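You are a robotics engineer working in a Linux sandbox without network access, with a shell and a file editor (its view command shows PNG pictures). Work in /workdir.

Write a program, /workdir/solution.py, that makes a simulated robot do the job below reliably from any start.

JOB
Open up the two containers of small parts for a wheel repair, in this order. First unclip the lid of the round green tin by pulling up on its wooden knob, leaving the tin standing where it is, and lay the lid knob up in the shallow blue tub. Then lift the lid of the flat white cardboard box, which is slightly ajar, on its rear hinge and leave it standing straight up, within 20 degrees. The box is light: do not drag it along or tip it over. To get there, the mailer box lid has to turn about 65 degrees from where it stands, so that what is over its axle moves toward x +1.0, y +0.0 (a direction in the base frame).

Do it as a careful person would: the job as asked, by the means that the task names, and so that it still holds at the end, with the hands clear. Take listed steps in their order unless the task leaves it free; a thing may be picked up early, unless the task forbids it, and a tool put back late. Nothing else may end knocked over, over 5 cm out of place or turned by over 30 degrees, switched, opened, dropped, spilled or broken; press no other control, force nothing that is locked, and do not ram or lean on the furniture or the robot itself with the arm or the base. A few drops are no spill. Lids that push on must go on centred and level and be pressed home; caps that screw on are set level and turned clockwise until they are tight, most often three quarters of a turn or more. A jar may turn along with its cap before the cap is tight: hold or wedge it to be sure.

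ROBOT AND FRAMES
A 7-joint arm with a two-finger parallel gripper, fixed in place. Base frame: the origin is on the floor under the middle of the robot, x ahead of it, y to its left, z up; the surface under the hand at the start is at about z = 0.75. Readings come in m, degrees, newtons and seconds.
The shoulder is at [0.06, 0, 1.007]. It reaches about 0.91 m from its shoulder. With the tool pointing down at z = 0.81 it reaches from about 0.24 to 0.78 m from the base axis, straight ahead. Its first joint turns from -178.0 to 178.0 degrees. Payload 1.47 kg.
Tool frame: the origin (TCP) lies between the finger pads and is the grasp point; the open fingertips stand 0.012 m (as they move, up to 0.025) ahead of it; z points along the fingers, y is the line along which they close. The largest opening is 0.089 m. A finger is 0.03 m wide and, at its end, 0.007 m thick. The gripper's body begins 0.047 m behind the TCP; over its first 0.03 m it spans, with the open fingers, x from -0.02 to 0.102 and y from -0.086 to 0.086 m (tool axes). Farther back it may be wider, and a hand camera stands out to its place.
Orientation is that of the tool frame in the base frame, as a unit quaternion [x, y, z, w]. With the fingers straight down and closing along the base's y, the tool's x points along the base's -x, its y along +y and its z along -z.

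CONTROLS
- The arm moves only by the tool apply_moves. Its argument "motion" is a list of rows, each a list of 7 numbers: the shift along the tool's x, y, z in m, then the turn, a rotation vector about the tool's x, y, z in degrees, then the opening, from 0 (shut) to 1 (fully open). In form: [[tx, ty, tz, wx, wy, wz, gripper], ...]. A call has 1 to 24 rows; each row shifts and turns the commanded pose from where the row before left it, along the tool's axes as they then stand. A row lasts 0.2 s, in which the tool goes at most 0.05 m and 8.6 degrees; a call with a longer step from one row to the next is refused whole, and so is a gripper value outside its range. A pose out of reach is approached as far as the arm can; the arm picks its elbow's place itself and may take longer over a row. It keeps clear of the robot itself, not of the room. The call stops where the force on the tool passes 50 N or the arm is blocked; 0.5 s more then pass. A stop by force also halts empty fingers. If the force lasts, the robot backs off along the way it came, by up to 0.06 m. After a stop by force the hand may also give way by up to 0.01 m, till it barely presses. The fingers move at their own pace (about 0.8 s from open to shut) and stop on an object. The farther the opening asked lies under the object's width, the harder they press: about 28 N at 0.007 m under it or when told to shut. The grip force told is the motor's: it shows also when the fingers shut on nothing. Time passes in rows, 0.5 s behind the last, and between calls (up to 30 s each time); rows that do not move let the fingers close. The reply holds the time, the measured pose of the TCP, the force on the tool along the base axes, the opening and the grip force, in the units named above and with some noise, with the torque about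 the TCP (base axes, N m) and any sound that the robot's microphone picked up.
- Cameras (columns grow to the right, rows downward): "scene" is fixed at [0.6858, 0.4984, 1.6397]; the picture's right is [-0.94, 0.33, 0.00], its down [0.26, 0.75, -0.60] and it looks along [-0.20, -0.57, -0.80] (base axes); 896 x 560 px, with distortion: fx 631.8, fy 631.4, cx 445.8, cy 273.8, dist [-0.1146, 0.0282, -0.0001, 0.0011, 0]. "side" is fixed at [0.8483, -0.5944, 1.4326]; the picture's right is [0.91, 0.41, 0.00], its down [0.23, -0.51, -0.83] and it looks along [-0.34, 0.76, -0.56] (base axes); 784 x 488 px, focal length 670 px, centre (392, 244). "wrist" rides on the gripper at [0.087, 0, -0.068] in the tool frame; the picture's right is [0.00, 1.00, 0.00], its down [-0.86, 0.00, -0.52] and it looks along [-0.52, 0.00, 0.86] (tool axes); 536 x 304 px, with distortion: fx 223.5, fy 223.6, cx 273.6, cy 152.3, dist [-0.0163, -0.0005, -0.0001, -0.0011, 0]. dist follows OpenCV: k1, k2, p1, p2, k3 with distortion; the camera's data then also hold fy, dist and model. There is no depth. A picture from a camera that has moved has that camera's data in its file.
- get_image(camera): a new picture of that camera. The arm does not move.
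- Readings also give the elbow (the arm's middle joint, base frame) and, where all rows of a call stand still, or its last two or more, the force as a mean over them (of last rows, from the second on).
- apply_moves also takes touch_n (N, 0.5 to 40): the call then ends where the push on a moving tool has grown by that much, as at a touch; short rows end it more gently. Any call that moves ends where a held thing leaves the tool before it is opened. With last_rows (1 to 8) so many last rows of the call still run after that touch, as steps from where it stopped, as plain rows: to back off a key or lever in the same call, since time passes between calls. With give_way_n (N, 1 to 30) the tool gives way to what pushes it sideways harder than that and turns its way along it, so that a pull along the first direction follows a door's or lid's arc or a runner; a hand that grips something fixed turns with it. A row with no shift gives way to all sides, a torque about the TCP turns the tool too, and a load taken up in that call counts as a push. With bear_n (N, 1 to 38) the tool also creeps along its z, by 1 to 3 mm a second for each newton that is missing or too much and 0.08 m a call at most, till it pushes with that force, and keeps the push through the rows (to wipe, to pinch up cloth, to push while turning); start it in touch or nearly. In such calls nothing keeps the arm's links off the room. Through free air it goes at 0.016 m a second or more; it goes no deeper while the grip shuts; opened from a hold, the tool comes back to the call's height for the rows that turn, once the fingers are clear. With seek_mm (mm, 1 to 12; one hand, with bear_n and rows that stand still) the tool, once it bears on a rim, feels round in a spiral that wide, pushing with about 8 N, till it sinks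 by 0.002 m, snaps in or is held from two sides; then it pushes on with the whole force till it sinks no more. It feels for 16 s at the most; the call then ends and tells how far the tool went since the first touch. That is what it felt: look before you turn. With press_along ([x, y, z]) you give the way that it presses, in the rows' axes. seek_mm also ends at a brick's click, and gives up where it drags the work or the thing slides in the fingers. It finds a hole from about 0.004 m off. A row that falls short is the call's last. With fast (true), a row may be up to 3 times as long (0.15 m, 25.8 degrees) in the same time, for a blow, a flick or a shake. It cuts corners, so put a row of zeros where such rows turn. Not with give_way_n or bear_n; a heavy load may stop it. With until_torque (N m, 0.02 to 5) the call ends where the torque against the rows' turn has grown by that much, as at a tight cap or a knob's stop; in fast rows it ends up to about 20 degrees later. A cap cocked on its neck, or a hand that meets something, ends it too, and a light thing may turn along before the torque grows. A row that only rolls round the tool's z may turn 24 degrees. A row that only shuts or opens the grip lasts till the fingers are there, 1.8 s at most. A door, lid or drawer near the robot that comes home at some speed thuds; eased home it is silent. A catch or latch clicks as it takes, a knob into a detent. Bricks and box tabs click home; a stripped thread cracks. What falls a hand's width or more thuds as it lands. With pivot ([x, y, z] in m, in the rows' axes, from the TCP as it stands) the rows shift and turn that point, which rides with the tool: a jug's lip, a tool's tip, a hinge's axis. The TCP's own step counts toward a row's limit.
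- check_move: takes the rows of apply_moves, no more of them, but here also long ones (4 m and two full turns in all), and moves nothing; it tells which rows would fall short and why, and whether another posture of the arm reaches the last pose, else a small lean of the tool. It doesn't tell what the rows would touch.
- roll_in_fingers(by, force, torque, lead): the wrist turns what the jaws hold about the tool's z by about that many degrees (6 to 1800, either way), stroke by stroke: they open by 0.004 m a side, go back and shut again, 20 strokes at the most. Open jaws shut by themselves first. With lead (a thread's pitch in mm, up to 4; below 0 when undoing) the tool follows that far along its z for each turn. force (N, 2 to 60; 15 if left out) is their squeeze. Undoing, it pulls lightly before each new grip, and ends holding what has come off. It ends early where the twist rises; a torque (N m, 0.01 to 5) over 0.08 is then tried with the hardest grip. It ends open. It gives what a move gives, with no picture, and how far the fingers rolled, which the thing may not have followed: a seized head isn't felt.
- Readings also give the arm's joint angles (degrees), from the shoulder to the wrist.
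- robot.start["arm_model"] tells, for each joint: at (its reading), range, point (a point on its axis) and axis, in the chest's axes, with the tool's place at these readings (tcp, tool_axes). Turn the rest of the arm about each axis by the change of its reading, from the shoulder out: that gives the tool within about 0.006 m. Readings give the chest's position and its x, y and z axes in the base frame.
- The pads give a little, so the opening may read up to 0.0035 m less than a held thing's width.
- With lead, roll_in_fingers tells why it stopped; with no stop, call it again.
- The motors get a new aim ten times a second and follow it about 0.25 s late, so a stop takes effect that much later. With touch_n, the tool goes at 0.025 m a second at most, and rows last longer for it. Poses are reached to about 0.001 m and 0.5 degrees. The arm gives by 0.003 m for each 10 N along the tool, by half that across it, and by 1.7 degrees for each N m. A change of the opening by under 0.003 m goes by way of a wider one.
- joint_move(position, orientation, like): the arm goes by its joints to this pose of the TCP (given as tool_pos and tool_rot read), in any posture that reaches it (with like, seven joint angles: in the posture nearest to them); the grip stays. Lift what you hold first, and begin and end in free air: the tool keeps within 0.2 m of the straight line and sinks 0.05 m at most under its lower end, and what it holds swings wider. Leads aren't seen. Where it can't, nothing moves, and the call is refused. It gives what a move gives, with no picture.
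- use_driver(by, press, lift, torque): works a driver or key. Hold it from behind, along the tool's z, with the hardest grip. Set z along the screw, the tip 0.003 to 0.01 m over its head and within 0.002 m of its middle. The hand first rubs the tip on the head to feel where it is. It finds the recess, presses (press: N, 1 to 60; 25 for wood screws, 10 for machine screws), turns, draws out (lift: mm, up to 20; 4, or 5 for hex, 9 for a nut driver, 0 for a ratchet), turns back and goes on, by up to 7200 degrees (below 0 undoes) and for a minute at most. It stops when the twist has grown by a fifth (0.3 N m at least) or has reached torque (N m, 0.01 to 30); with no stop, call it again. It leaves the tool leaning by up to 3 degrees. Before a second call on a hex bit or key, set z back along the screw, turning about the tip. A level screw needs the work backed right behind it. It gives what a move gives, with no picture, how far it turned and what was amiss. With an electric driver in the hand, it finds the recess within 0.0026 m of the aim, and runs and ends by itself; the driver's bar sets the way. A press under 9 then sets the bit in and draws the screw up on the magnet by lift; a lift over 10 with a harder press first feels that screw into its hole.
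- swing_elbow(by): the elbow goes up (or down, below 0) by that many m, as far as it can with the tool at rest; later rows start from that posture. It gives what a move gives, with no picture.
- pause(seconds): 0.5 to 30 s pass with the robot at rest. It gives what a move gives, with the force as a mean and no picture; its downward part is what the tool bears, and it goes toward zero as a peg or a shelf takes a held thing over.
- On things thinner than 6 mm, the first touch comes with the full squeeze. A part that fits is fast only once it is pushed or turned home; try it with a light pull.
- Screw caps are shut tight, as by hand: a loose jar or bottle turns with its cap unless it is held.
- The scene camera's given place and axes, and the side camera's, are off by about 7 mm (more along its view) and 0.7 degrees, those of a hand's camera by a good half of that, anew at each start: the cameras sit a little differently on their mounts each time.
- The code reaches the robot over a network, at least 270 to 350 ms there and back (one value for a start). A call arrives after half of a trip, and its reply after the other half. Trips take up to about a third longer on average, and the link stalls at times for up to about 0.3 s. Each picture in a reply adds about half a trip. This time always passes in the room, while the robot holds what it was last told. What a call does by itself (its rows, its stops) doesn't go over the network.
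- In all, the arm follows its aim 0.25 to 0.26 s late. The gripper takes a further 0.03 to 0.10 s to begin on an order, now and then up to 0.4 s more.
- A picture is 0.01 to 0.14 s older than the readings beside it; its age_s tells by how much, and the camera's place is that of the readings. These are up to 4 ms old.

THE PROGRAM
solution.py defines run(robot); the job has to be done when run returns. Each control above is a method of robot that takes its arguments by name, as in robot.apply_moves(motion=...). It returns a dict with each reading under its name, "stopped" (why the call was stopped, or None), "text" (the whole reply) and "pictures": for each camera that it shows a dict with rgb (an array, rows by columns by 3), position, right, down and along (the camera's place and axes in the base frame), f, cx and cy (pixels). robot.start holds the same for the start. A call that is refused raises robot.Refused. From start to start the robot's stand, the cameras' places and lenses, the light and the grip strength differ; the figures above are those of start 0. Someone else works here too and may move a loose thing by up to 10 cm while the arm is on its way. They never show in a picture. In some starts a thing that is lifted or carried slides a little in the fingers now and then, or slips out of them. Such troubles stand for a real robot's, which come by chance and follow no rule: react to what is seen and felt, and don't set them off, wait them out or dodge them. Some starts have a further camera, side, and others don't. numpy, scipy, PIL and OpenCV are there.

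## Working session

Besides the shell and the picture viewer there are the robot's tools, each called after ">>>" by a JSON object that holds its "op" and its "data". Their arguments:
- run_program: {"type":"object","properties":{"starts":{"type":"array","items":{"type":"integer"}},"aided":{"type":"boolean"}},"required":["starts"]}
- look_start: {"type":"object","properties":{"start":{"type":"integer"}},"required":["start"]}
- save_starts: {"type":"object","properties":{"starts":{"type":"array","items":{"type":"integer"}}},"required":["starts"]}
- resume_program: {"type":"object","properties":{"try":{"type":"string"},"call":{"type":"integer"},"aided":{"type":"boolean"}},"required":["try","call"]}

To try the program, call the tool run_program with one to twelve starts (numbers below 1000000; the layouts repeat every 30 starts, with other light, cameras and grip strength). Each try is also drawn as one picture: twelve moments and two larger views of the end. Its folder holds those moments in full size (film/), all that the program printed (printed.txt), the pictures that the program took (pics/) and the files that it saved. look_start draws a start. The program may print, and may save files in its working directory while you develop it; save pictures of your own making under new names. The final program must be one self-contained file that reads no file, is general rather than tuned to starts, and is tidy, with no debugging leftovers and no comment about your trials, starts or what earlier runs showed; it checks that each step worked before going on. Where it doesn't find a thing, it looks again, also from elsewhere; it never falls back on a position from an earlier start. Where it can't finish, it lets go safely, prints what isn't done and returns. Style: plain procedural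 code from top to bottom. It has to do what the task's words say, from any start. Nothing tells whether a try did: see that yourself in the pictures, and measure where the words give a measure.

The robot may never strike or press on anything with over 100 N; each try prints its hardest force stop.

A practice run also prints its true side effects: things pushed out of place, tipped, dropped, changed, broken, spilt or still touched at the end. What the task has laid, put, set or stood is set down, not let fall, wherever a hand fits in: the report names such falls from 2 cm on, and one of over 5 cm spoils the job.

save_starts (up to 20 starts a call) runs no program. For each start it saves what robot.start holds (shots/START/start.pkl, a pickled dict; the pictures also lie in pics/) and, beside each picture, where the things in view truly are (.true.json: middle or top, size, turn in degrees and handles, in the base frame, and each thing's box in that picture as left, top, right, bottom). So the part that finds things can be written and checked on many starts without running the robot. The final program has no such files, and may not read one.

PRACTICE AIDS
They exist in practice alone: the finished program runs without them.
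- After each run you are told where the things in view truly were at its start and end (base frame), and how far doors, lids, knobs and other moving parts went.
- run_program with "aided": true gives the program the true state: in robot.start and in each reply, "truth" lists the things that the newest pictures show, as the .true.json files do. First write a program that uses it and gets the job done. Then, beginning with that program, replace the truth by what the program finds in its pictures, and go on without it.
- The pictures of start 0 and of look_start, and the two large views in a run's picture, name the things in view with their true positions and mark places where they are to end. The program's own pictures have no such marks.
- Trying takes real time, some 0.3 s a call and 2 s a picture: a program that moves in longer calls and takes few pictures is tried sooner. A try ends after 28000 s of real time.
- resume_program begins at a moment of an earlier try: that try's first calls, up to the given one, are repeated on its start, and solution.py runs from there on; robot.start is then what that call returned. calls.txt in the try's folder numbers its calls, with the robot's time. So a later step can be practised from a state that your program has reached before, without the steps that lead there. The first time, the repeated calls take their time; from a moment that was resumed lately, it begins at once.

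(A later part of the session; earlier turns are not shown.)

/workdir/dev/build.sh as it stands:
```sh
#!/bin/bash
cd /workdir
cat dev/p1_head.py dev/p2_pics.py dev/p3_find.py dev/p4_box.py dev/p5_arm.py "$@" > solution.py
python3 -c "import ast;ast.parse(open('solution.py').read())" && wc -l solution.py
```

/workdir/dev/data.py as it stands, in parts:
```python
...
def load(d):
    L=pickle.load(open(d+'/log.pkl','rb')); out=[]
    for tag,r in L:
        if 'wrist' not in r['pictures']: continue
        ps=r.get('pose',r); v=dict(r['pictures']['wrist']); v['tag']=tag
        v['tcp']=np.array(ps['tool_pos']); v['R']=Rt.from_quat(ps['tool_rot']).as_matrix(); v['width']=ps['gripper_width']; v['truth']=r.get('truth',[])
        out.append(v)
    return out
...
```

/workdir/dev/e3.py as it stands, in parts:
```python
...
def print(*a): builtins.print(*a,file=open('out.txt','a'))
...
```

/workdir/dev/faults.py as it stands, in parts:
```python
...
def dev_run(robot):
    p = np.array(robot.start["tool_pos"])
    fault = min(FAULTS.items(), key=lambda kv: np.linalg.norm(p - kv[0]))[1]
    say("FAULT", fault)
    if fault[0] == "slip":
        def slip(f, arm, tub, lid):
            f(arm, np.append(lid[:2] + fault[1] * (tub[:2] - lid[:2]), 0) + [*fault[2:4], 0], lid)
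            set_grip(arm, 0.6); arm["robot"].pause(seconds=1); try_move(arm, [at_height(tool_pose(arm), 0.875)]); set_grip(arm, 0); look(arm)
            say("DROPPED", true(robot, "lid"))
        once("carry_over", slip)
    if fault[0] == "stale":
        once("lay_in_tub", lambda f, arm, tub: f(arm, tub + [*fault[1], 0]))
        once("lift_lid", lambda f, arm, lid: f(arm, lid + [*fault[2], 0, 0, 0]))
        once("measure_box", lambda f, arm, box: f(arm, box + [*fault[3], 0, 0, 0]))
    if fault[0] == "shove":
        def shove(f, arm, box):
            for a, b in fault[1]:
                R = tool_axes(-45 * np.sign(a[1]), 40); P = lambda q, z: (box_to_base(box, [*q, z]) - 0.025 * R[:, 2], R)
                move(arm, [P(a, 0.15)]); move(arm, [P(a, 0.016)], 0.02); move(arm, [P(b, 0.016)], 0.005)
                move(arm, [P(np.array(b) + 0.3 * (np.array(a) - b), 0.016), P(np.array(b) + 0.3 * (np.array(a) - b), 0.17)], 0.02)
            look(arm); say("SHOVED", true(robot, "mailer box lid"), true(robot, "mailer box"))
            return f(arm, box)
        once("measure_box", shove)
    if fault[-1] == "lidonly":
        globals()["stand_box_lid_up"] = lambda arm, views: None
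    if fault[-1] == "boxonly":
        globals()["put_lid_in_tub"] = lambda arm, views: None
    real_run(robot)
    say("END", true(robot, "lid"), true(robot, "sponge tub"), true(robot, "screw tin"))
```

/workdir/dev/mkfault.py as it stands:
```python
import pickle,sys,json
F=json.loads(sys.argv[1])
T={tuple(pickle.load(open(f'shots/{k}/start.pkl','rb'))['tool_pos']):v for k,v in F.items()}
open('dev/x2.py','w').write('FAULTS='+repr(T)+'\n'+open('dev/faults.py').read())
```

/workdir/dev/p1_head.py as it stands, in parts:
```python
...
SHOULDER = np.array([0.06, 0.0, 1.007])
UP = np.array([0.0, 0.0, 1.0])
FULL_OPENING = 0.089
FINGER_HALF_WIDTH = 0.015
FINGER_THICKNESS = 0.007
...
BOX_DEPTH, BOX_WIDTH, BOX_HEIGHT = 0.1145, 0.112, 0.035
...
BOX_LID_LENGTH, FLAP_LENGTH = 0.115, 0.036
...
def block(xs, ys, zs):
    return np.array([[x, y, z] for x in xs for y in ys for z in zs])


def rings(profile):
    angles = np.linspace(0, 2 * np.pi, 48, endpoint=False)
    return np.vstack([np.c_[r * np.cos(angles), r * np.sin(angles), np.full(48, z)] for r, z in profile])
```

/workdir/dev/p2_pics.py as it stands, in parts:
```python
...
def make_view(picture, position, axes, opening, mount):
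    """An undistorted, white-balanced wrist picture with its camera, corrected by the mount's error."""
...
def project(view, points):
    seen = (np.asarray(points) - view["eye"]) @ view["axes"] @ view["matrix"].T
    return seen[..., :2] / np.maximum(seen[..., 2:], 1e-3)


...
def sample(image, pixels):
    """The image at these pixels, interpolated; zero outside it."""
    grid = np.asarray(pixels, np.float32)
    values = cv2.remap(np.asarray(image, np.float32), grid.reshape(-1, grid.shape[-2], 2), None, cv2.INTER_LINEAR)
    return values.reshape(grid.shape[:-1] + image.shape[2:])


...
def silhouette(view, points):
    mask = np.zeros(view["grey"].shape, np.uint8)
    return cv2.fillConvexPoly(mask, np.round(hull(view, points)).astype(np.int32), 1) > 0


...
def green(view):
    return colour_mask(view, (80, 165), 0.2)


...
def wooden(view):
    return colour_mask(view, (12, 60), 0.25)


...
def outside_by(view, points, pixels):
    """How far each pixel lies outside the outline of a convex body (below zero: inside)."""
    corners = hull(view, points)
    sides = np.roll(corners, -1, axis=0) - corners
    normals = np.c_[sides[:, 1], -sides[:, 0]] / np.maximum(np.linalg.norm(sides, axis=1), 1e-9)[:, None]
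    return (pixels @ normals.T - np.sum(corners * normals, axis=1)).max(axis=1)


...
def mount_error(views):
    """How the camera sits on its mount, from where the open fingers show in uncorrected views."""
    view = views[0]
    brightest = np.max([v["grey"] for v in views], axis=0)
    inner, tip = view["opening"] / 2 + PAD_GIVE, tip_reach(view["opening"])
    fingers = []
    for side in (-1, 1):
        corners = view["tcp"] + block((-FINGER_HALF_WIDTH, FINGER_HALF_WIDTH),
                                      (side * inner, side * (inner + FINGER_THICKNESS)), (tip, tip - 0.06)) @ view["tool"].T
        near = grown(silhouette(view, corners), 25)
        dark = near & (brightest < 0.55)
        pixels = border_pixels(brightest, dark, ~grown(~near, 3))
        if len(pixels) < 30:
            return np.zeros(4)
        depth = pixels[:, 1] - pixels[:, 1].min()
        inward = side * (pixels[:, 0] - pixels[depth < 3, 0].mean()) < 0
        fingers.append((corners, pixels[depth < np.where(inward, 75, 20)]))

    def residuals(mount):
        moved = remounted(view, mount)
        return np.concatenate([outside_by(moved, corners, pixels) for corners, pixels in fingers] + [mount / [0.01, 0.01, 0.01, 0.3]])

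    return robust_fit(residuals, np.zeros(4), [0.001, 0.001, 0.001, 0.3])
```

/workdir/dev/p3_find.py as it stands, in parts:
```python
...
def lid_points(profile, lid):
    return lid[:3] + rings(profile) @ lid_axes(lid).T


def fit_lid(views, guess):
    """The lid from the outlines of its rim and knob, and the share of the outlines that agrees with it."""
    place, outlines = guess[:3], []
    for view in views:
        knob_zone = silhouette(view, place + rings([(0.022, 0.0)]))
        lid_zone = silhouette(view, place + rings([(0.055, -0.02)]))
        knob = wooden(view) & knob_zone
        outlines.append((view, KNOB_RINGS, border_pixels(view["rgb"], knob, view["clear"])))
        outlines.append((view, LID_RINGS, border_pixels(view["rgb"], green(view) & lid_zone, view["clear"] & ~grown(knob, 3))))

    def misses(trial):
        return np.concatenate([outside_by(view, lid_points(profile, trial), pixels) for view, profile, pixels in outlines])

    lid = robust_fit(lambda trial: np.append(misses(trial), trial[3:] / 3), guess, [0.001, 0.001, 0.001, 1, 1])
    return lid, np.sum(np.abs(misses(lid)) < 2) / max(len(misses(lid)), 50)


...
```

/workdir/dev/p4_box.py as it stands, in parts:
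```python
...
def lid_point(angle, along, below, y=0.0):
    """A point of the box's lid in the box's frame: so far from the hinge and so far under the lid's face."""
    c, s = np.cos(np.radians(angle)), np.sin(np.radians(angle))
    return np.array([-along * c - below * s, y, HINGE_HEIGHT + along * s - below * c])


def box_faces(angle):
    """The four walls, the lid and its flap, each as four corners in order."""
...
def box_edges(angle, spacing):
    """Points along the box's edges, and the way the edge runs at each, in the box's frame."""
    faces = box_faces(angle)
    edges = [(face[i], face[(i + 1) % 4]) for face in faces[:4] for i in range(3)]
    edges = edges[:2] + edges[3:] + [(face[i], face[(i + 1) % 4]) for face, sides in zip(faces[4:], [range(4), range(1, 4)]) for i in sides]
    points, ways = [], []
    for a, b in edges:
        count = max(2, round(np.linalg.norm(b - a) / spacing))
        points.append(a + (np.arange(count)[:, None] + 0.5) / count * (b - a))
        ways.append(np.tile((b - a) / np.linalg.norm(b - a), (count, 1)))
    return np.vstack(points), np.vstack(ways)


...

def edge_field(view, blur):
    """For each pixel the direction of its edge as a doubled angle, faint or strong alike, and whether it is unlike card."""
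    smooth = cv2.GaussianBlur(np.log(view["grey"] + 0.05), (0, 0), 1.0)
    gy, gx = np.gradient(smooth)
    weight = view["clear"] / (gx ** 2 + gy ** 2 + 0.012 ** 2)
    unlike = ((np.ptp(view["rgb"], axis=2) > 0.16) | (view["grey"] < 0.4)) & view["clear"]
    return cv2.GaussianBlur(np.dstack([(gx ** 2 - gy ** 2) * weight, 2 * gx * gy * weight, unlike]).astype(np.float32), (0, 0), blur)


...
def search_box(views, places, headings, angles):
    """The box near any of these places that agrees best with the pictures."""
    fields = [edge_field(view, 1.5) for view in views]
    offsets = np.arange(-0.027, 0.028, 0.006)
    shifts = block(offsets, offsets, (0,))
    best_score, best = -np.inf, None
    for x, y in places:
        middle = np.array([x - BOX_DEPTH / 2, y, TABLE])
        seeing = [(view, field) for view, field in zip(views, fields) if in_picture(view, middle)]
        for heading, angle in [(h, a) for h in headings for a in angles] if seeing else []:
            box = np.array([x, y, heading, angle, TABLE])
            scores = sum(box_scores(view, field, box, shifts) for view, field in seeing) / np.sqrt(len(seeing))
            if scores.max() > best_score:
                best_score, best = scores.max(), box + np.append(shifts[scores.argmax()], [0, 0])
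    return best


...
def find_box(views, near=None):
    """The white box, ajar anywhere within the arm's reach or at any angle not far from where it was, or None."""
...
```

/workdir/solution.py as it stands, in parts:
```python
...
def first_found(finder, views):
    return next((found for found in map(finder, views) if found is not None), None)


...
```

View /workdir/runs/017_start209/film.png

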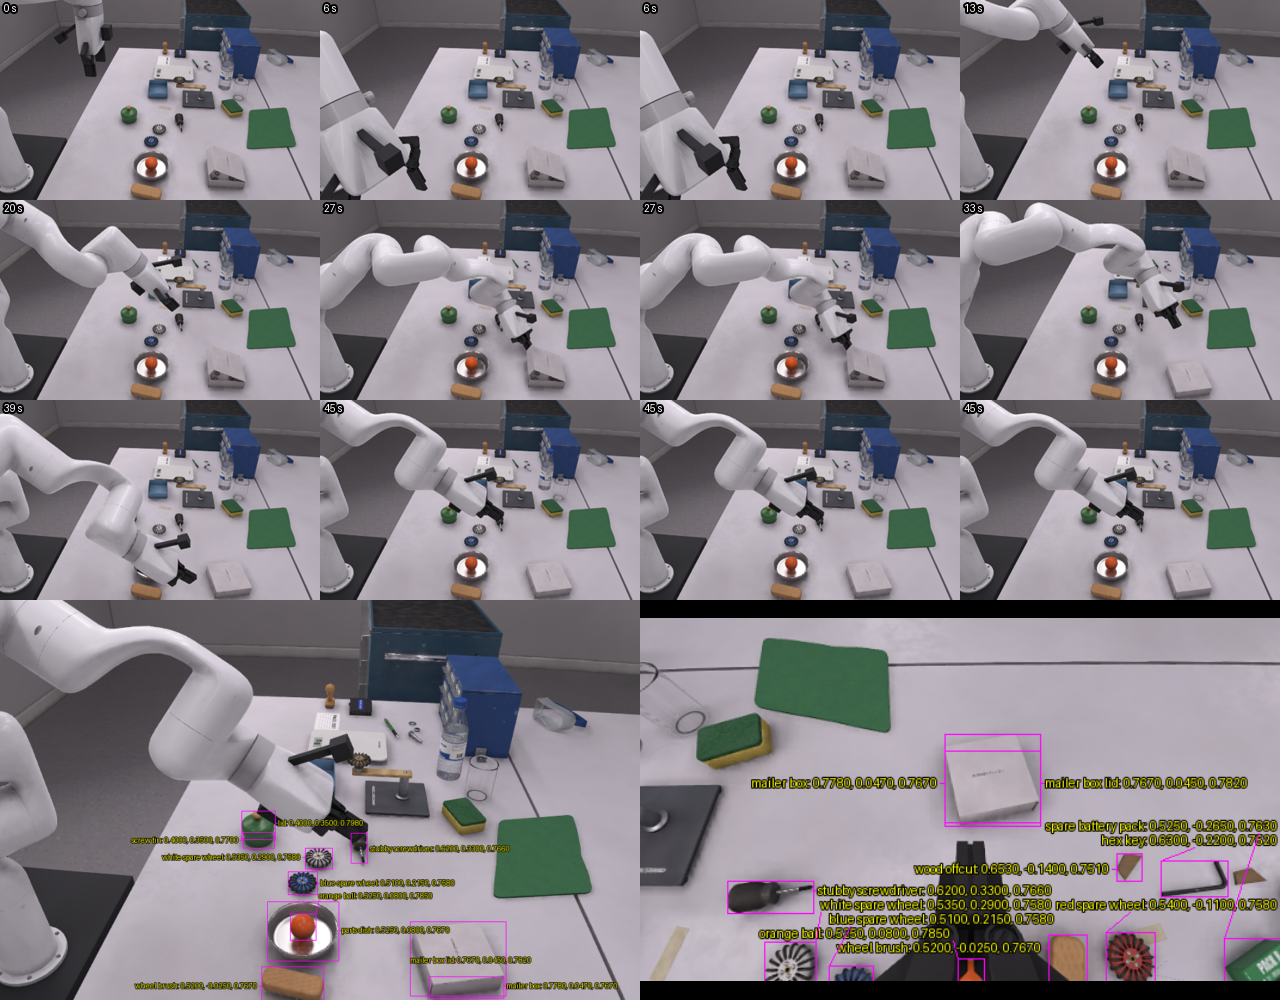

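```bash
cd /workdir && grep -h -E "measure_box|push_lid_up|room_under" runs/011_start10[0-3]/out.txt runs/014*/out.txt | cut -c1-160; grep -h thud runs/01[14]*/out.txt | head; cat runs/017_start210/out.txt runs/017_start211/out.txt | grep -E "thud|SHOVED" | cut -c1-420
```

```text
86.3 15 measure_box (array([ 0.8311,  0.0797, -0.2018, 24.286 ,  0.7499]),)
86.3 15 room_under_flap (np.float64(0.008220236561841242), 0.013)
99.6 16 push_lid_up [ 0.8311  0.0797 -0.1849 44.5256  0.7498]
107.6 19 measure_box (array([ 0.8325,  0.0795,  0.201 , 45.3466,  0.7489]),)
107.6 19 room_under_flap (0.013, 0.013)
124.7 20 push_lid_up [ 0.8329  0.0796  0.4093 90.      0.7491]
132.3 23 measure_box (array([ 0.8327,  0.0799,  0.3039, 92.3779,  0.7481]),)
82.3 15 measure_box (array([ 0.8303,  0.0325, -0.0193, 23.848 ,  0.7508]),)
82.3 15 room_under_flap (np.float64(0.00796725572305474), 0.013)
98.8 16 push_lid_up [ 0.8301  0.0319 -0.2547 44.528   0.7501]
107.2 19 measure_box (array([ 0.8315,  0.0313, -0.4028, 45.0831,  0.7498]),)
107.2 19 room_under_flap (0.013, 0.013)
124.4 20 push_lid_up [ 0.832   0.0308 -0.5372 90.      0.7499]
132.4 23 measure_box (array([ 0.8317,  0.0322,  0.3766, 90.48  ,  0.7503]),)
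78.3 15 measure_box (array([ 0.8804, -0.0199, -0.3237, 24.3246,  0.7496]),)
78.3 15 room_under_flap (np.float64(0.008242357237840541), 0.013)
93.2 16 push_lid_up [ 0.8806 -0.0201 -0.4034 44.5773  0.7495]
101.0 19 measure_box (array([ 0.8803, -0.0196, -0.1437, 45.3059,  0.7492]),)
101.0 19 room_under_flap (0.013, 0.013)
118.5 20 push_lid_up [ 0.8809 -0.0201 -0.2347 90.      0.7491]
126.0 23 measure_box (array([ 0.8802, -0.0196,  0.4193, 91.658 ,  0.7484]),)
79.6 15 measure_box (array([ 0.8802,  0.0304, -0.3074, 23.9231,  0.7516]),)
79.6 15 room_under_flap (np.float64(0.008010843452040953), 0.013)
92.8 16 push_lid_up [ 0.8801  0.0306 -0.2293 44.1448  0.7511]
100.5 19 measure_box (array([ 0.8814,  0.0305, -0.1933, 44.6168,  0.7499]),)
100.5 19 room_under_flap (0.013, 0.013)
116.4 20 push_lid_up [ 0.8814  0.0309  0.0109 90.      0.7505]
123.5 23 measure_box (array([ 0.8815,  0.0307, -0.1468, 90.3258,  0.7499]),)
77.7 15 measure_box (array([ 0.8315,  0.0806, -0.145 , 23.7709,  0.7517]),)
77.7 15 room_under_flap (np.float64(0.007922427958578246), 0.013)
91.3 16 push_lid_up [ 0.8314  0.0803 -0.345  44.1424  0.7514]
98.5 19 measure_box (array([ 0.8327,  0.0805, -0.1412, 45.4806,  0.7512]),)
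98.5 19 room_under_flap (0.013, 0.013)
115.5 20 push_lid_up [ 0.8331  0.0803 -0.1888 90.      0.7509]
124.0 23 measure_box (array([ 0.8334,  0.0804,  0.3708, 92.1508,  0.7503]),)
81.8 15 measure_box (array([ 0.8307,  0.032 , -0.1552, 23.4974,  0.7523]),)
81.8 15 room_under_flap (np.float64(0.007762635305684366), 0.013)
99.2 16 push_lid_up [ 0.8307  0.0315 -0.2159 43.99    0.7516]
108.3 19 measure_box (array([ 0.8322,  0.0313, -0.3078, 45.2092,  0.7499]),)
108.3 19 room_under_flap (0.013, 0.013)
127.7 20 push_lid_up [ 0.8325  0.0308 -0.3782 90.      0.7501]
135.0 23 measure_box (array([ 0.8323,  0.0319,  0.0345, 91.7157,  0.7495]),)
84.4 15 measure_box (array([ 0.8803, -0.0201, -0.2941, 23.8293,  0.7519]),)
84.4 15 room_under_flap (np.float64(0.007956399978438273), 0.013)
99.8 16 push_lid_up [ 0.8801 -0.0201 -0.3598 44.3186  0.7513]
108.2 19 measure_box (array([ 0.8821, -0.02  ,  0.002 , 44.9964,  0.7506]),)
108.2 19 room_under_flap (0.013, 0.013)
125.8 20 push_lid_up [ 0.8827 -0.0199  0.0796 90.      0.7505]
133.0 23 measure_box (array([ 0.8827, -0.0199, -0.1357, 91.4978,  0.7499]),)
81.7 15 measure_box (array([ 0.8322,  0.0309,  0.0921, 23.4062,  0.7523]),)
81.7 15 room_under_flap (np.float64(0.007709111926425618), 0.013)
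94.8 16 push_lid_up [ 0.8325  0.0306  0.0801 43.1483  0.7524]
102.3 19 measure_box (array([ 0.8327,  0.03  , -0.4235, 45.0469,  0.7512]),)
102.3 19 room_under_flap (0.013, 0.013)
119.6 20 push_lid_up [ 0.8327  0.0297 -0.392  90.      0.7511]
128.7 23 measure_box (array([ 0.8325,  0.0307,  0.2984, 92.2894,  0.7513]),)
83.5 16 measure_box (array([ 0.8815,  0.0332,  0.1262, 23.4565,  0.7521]),)
83.5 16 room_under_flap (np.float64(0.0077386348196085124), 0.013)
100.1 17 push_lid_up [ 0.8817  0.0328 -0.0627 43.5074  0.7514]
107.8 20 measure_box (array([ 0.883 ,  0.0319, -0.7827, 44.8616,  0.7503]),)
107.8 20 room_under_flap (0.013, 0.013)
124.7 21 push_lid_up [ 0.8828  0.0317 -0.6495 90.      0.7505]
132.4 24 measure_box (array([ 0.8825,  0.0326,  0.2091, 91.3122,  0.7518]),)
    apply_moves 31.9 [0.8095, -0.0225, 0.7811] None thud [0.7, 0.1, 0.8] 0.0002 22.7
SHOVED {'name': 'mailer box lid', 'centre': [0.807, 0.057, 0.782], 'handles': [[0.76, 0.057, 0.77]], 'moves': 'turns', 'axis': [-0.05, 1.0, 0.0], 'pivot': [0.875, 0.063, 0.786], 'now': -0.0, 'shut_open': [0.0, 170.0]} {'name': 'mailer box', 'centre': [0.818, 0.057, 0.767], 'size': [0.112, 0.115, 0.035], 'yaw': -87.0, 'tilt': 0, 'foot_top_z': [0.75, 0.785]}
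    apply_moves 36.4 [0.7768, 0.0094, 0.777] None thud [-0.8, -3.2, 4.9] 0.0 22.5
SHOVED {'name': 'mailer box lid', 'centre': [0.821, 0.084, 0.782], 'handles': [[0.776, 0.097, 0.77]], 'moves': 'turns', 'axis': [0.22, 0.98, 0.0], 'pivot': [0.888, 0.072, 0.786], 'now': -0.0, 'shut_open': [0.0, 170.0]} {'name': 'mailer box', 'centre': [0.831, 0.082, 0.767], 'size': [0.112, 0.115, 0.035], 'yaw': -103.0, 'tilt': 0, 'foot_top_z': [0.75, 0.785]}
```

```bash
cd /workdir && sed -i 's/once("measure_box", shove)/once("measure_box", shove, 2)/' dev/faults.py && python3 dev/mkfault.py '{"209":["shove",[[[-0.1,0.09],[-0.1,0.025]]],"boxonly"],"211":["shove",[[[-0.095,-0.09],[-0.095,-0.015]]],"boxonly"]}' && dev/build.sh dev/hook.py dev/x2.py
```

```text
909 solution.py
```

>>> {"op": "run_program", "data": {"starts": [209,211], "aided": true}}

```text
start 209: the program ran to its end; ended at 126 s after 69 calls; force stops 0; side effects: none; picture: runs/018_start209/film.png
truly, at the start (base frame, m): screw tin middle [0.4, 0.35, 0.77], turned -90.0 degrees; mailer box lid middle [0.765, 0.081, 0.812], turned to 25.0 degrees (shut 0.0, open 170.0); lid middle [0.4, 0.35, 0.798], turned -90.0 degrees; orange ball middle [0.525, 0.08, 0.785], turned -90.0 degrees; blue spare wheel middle [0.51, 0.215, 0.758], turned -90.0 degrees; parts dish middle [0.525, 0.08, 0.767], turned -90.0 degrees; white spare wheel middle [0.535, 0.29, 0.758], turned -90.0 degrees; wheel brush middle [0.52, -0.025, 0.767], turned -10.0 degrees
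truly, at the end (base frame, m): screw tin middle [0.4, 0.35, 0.77], turned -90.0 degrees; mailer box lid middle [0.84, 0.062, 0.855], turned to 91.8 degrees (shut 0.0, open 170.0); orange ball middle [0.525, 0.08, 0.785], turned -90.0 degrees; wheel brush middle [0.52, -0.025, 0.767], turned -10.0 degrees; parts dish middle [0.525, 0.08, 0.767], turned -90.0 degrees; red spare wheel middle [0.54, -0.11, 0.758], turned -90.0 degrees; o-ring middle [0.762, 0.017, 0.753], turned -77.0 degrees; wood offcut middle [0.653, -0.14, 0.751], turned -50.0 degrees; o-ring middle [0.753, 0.069, 0.753], turned -76.0 degrees; o-ring middle [0.764, 0.044, 0.753], turned -77.0 degrees; mailer box middle [0.785, 0.048, 0.767], turned -77.0 degrees; o-ring middle [0.794, 0.07, 0.753], turned -77.0 degrees; o-ring middle [0.812, 0.038, 0.753], turned -77.0 degrees; blue spare wheel middle [0.51, 0.215, 0.758], turned -90.0 degrees; hex key middle [0.63, -0.22, 0.752], turned -85.0 degrees; spare battery pack middle [0.525, -0.265, 0.763], turned -66.0 degrees
truly, parts that move: mailer box lid turns from 0 (shut) to 170 (open) degrees: 25 at the start, 25 to 91.8 on the way, 91.8 at the end; charger start button slides from 0 (shut) to 2 (open) mm: -0 at the start, -0 to -0 on the way, -0 at the end; stand arm turns from 0 (shut) to 90 (open) degrees: 0 at the start, 0 to 0 on the way, 0 at the end
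Done: lay the tin's lid in the tub.
Done: stand the box's lid upright.

start 211: the program ran to its end; ended at 125 s after 68 calls; force stops 0; side effects: none; picture: runs/018_start211/film.png
truly, at the start (base frame, m): screw tin middle [0.45, 0.3, 0.77], turned -90.0 degrees; mailer box lid middle [0.815, 0.031, 0.812], turned to 25.0 degrees (shut 0.0, open 170.0); wheel brush middle [0.57, -0.075, 0.767], turned -10.0 degrees; orange ball middle [0.575, 0.03, 0.785], turned -90.0 degrees; parts dish middle [0.575, 0.03, 0.767], turned -90.0 degrees; red spare wheel middle [0.59, -0.16, 0.758], turned -90.0 degrees; blue spare wheel middle [0.56, 0.165, 0.758], turned -90.0 degrees; spare battery pack middle [0.575, -0.315, 0.763], turned -66.0 degrees
truly, at the end (base frame, m): screw tin middle [0.45, 0.3, 0.77], turned -90.0 degrees; mailer box lid middle [0.885, 0.06, 0.855], turned to 89.3 degrees (shut 0.0, open 170.0); orange ball middle [0.575, 0.03, 0.785], turned -90.0 degrees; blue spare wheel middle [0.56, 0.165, 0.758], turned -90.0 degrees; parts dish middle [0.575, 0.03, 0.767], turned -90.0 degrees; white spare wheel middle [0.585, 0.24, 0.758], turned -90.0 degrees; stubby screwdriver middle [0.67, 0.28, 0.766], turned -80.0 degrees; o-ring middle [0.799, 0.057, 0.753], turned -105.0 degrees; o-ring middle [0.815, 0.108, 0.753], turned -104.0 degrees; o-ring middle [0.813, 0.08, 0.753], turned -105.0 degrees; mailer box middle [0.833, 0.073, 0.767], turned -104.0 degrees; wheel brush middle [0.57, -0.075, 0.767], turned -10.0 degrees; o-ring middle [0.851, 0.088, 0.753], turned -104.0 degrees; o-ring middle [0.852, 0.051, 0.753], turned -104.0 degrees; lid middle [0.45, 0.3, 0.798], turned -90.0 degrees; red spare wheel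 middle [0.59, -0.16, 0.758], turned -90.0 degrees
truly, parts that move: mailer box lid turns from 0 (shut) to 170 (open) degrees: 25 at the start, 25 to 89.3 on the way, 89.3 at the end; charger start button slides from 0 (shut) to 2 (open) mm: -0 at the start, -0 to -0 on the way, -0 at the end; stand arm turns from 0 (shut) to 90 (open) degrees: 0 at the start, 0 to 0 on the way, 0 at the end
Done: lay the tin's lid in the tub.
Done: stand the box's lid upright.
```

```bash
cd /workdir && dev/build.sh && awk 'length>120 {print FILENAME": "FNR": "length}' dev/p[1-5]*.py; python3 -m pyflakes solution.py 2>&1 | head; python3 - <<'E'
import re,ast
s=open('solution.py').read()
t=ast.parse(s)
names=[n.name for n in t.body if isinstance(n,(ast.FunctionDef,ast.ClassDef))]
for n in t.body:
    if isinstance(n,ast.Assign):
        for x in ast.walk(n.targets[0]):
            if isinstance(x,ast.Name): names.append(x.id)
print([n for n in names if len(re.findall(r'\b'+n+r'\b',s))<2])
print([m.start() for m in re.finditer(r'\n\n\n\n',s)])
E
awk 'length>120' dev/p[1-5]*.py; cat dev/build.sh
```

```text
832 solution.py
dev/p2_pics.py: 6: 121
dev/p2_pics.py: 93: 122
dev/p2_pics.py: 139: 124
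dev/p2_pics.py: 151: 134
dev/p3_find.py: 46: 127
dev/p3_find.py: 49: 123
dev/p3_find.py: 88: 122
dev/p4_box.py: 20: 130
dev/p4_box.py: 30: 140
dev/p4_box.py: 60: 124
dev/p4_box.py: 65: 133
dev/p4_box.py: 76: 135
dev/p4_box.py: 103: 121
dev/p4_box.py: 120: 127
python3.13: No module named pyflakes
['run', 'UP']
[22772]
    matrix = np.array([[picture["f"], 0, picture["cx"]], [0, picture.get("fy", picture["f"]), picture["cy"]], [0, 0, 1]])
    profiles = sample(image, pixels[:, None] + offsets[:, None] * normals[:, None]).reshape(len(pixels), len(offsets), -1)
                                      (side * inner, side * (inner + FINGER_THICKNESS)), (tip, tip - 0.06)) @ view["tool"].T
        return np.concatenate([outside_by(moved, corners, pixels) for corners, pixels in fingers] + [mount / [0.01, 0.01, 0.01, 0.3]])
        outlines.append((view, LID_RINGS, border_pixels(view["rgb"], green(view) & lid_zone, view["clear"] & ~grown(knob, 3))))
        return np.concatenate([outside_by(view, lid_points(profile, trial), pixels) for view, profile, pixels in outlines])
        scores = (cv2.filter2D(plan_blue, -1, inside - 2 * rim) - 2 * cv2.filter2D(plan_other, -1, inside)) / inside.sum()
    lid = [lid_point(angle, along, 0, y) for along, y in [(0, half), (0, -half), (BOX_LID_LENGTH, -half), (BOX_LID_LENGTH, half)]]
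    edges = edges[:2] + edges[3:] + [(face[i], face[(i + 1) % 4]) for face, sides in zip(faces[4:], [range(4), range(1, 4)]) for i in sides]
    """For each pixel the direction of its edge as a doubled angle, faint or strong alike, and whether it is unlike card."""
    return cv2.GaussianBlur(np.dstack([(gx ** 2 - gy ** 2) * weight, 2 * gx * gy * weight, unlike]).astype(np.float32), (0, 0), blur)
    card = [lid_point(box[3], BOX_LID_LENGTH * along, 0, BOX_WIDTH * y) for along in (0.3, 0.6, 0.9) for y in (-0.4, -0.15, 0.15, 0.4)]
    """The box drawn onto the nearest edges in the pictures, and the least share of its edges that a picture confirms."""
            return [np.sum((project(view, places[seen]) - edge) * normals, axis=1) for view, seen, edge, normals, _ in matches]
#!/bin/bash
cd /workdir
cat dev/p1_head.py dev/p2_pics.py dev/p3_find.py dev/p4_box.py dev/p5_arm.py "$@" > solution.py
python3 -c "import ast;ast.parse(open('solution.py').read())" && wc -l solution.py
```

```bash
cd /workdir && cp solution.py dev/before_tidy.py && python3 - <<'E'
def sub(f,a,b):
    s=open(f).read(); assert s.count(a)==1,(f,a); open(f,'w').write(s.replace(a,b))
sub('dev/p1_head.py','UP = np.array([0.0, 0.0, 1.0])\n','')
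p='dev/p2_pics.py'
sub(p,'''    matrix = np.array([[picture["f"], 0, picture["cx"]], [0, picture.get("fy", picture["f"]), picture["cy"]], [0, 0, 1]])
''','''    fx, fy = picture["f"], picture.get("fy", picture["f"])
    matrix = np.array([[fx, 0, picture["cx"]], [0, fy, picture["cy"]], [0, 0, 1]])
''')
sub(p,'''    profiles = sample(image, pixels[:, None] + offsets[:, None] * normals[:, None]).reshape(len(pixels), len(offsets), -1)
''','''    across = pixels[:, None] + offsets[:, None] * normals[:, None]
    profiles = sample(image, across).reshape(len(pixels), len(offsets), -1)
''')
sub(p,'''        corners = view["tcp"] + block((-FINGER_HALF_WIDTH, FINGER_HALF_WIDTH),
                                      (side * inner, side * (inner + FINGER_THICKNESS)), (tip, tip - 0.06)) @ view["tool"].T
''','''        finger = block((-FINGER_HALF_WIDTH, FINGER_HALF_WIDTH), (side * inner, side * (inner + FINGER_THICKNESS)),
                       (tip, tip - 0.06))
        corners = view["tcp"] + finger @ view["tool"].T
''')
sub(p,'''        return np.concatenate([outside_by(moved, corners, pixels) for corners, pixels in fingers] + [mount / [0.01, 0.01, 0.01, 0.3]])
''','''        misses = [outside_by(moved, corners, pixels) for corners, pixels in fingers]
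        return np.concatenate(misses + [mount / [0.01, 0.01, 0.01, 0.3]])
''')
p='dev/p3_find.py'
sub(p,'''        knob_zone = silhouette(view, place + rings([(0.022, 0.0)]))
        lid_zone = silhouette(view, place + rings([(0.055, -0.02)]))
        knob = wooden(view) & knob_zone
''','''        knob = wooden(view) & silhouette(view, place + rings([(0.022, 0.0)]))
        body = green(view) & silhouette(view, place + rings([(0.055, -0.02)]))
''')
sub(p,'green(view) & lid_zone, view["clear"]','body, view["clear"]')
sub(p,'''        return np.concatenate([outside_by(view, lid_points(profile, trial), pixels) for view, profile, pixels in outlines])
''','''        return np.concatenate([outside_by(view, lid_points(profile, trial), pixels)
                               for view, profile, pixels in outlines])
''')
sub(p,'''        scores = (cv2.filter2D(plan_blue, -1, inside - 2 * rim) - 2 * cv2.filter2D(plan_other, -1, inside)) / inside.sum()
''','''        scores = cv2.filter2D(plan_blue, -1, inside - 2 * rim) - 2 * cv2.filter2D(plan_other, -1, inside)
        scores /= inside.sum()
''')
p='dev/p4_box.py'
sub(p,'''    lid = [lid_point(angle, along, 0, y) for along, y in [(0, half), (0, -half), (BOX_LID_LENGTH, -half), (BOX_LID_LENGTH, half)]]
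''','''    lid = [lid_point(angle, along, 0, y)
           for along, y in [(0, half), (0, -half), (BOX_LID_LENGTH, -half), (BOX_LID_LENGTH, half)]]
''')
sub(p,'''    faces = box_faces(angle)
    edges = [(face[i], face[(i + 1) % 4]) for face in faces[:4] for i in range(3)]
    edges = edges[:2] + edges[3:] + [(face[i], face[(i + 1) % 4]) for face, sides in zip(faces[4:], [range(4), range(1, 4)]) for i in sides]
''','''    sides_of_faces = [(0, 1), (0, 1, 2), (0, 1, 2), (0, 1, 2), (0, 1, 2, 3), (1, 2, 3)]
    edges = [(face[i], face[(i + 1) % 4]) for face, sides in zip(box_faces(angle), sides_of_faces) for i in sides]
''')
sub(p,'''    """For each pixel the direction of its edge as a doubled angle, faint or strong alike, and whether it is unlike card."""
''','''    """Each pixel's edge direction as a doubled angle, faint or strong alike, and whether it is unlike card."""
''')
sub(p,'''    return cv2.GaussianBlur(np.dstack([(gx ** 2 - gy ** 2) * weight, 2 * gx * gy * weight, unlike]).astype(np.float32), (0, 0), blur)
''','''    field = np.dstack([(gx ** 2 - gy ** 2) * weight, 2 * gx * gy * weight, unlike])
    return cv2.GaussianBlur(field.astype(np.float32), (0, 0), 1.5)
''')
sub(p,'def edge_field(view, blur):','def edge_field(view):')
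sub(p,'edge_field(view, 1.5)','edge_field(view)')
sub(p,'''    card = [lid_point(box[3], BOX_LID_LENGTH * along, 0, BOX_WIDTH * y) for along in (0.3, 0.6, 0.9) for y in (-0.4, -0.15, 0.15, 0.4)]
''','''    card = [lid_point(box[3], BOX_LID_LENGTH * along, 0, BOX_WIDTH * y)
            for along in (0.3, 0.6, 0.9) for y in (-0.4, -0.15, 0.15, 0.4)]
''')
sub(p,'''    """The box drawn onto the nearest edges in the pictures, and the least share of its edges that a picture confirms."""
''','''    """The box drawn onto the pictures' nearest edges, and the least share of its edges that a picture confirms."""
''')
sub(p,'''            return [np.sum((project(view, places[seen]) - edge) * normals, axis=1) for view, seen, edge, normals, _ in matches]
''','''            return [np.sum((project(view, places[seen]) - edge) * normals, axis=1)
                    for view, seen, edge, normals, _ in matches]
''')
s=open(p).read().replace('\n\n\n\n','\n\n\n'); open(p,'w').write(s)
E
dev/build.sh; awk 'length>120' solution.py; grep -c '' solution.py; python3 - <<'E'
import importlib.util,sys,pickle,numpy as np,re
sys.dont_write_bytecode=True
def L(f):
    sp=importlib.util.spec_from_file_location('m',f); m=importlib.util.module_from_spec(sp); sp.loader.exec_module(m); return m
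A,B=L('/workdir/dev/before_tidy.py'),L('/workdir/solution.py')
print('quad newline', '\n\n\n\n' in open('/workdir/solution.py').read())
for a in (25,60): print(np.allclose(A.box_edges(a,.004)[0],B.box_edges(a,.004)[0]))
from scipy.spatial.transform import Rotation
log=pickle.load(open('/workdir/runs/011_start100/log.pkl','rb'))
pics=[(r['pictures']['wrist'],np.array(r['pose']['tool_pos']),Rotation.from_quat(r['pose']['tool_rot']).as_matrix(),r['pose']['gripper_width']) for t,r in log[1:4]]
for M in (A,B):
    mt=M.mount_error([M.make_view(*p,np.zeros(4)) for p in pics]); v=[M.make_view(*p,mt) for p in pics]
    print(mt, M.first_found(M.find_lid,v), M.first_found(M.find_tub,v), M.find_box(v))
E
```

```text
838 solution.py
838
quad newline False
True
True
[ 7.25721253e-05  2.94818862e-03  1.34471372e-03 -1.78547129e-01] [ 0.40189218  0.35059839  0.81243007 -0.00863124 -0.24305843] [ 0.50716019  0.58396524 93.91746949] [ 0.83254122  0.08157913  0.16898108 22.78629328  0.75237142]
[ 7.25721253e-05  2.94818862e-03  1.34471372e-03 -1.78547129e-01] [ 0.40189218  0.35059839  0.81243007 -0.00863124 -0.24305843] [ 0.50716019  0.58396524 93.91746949] [ 0.83254122  0.08157913  0.16898108 22.78629328  0.75237142]
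```

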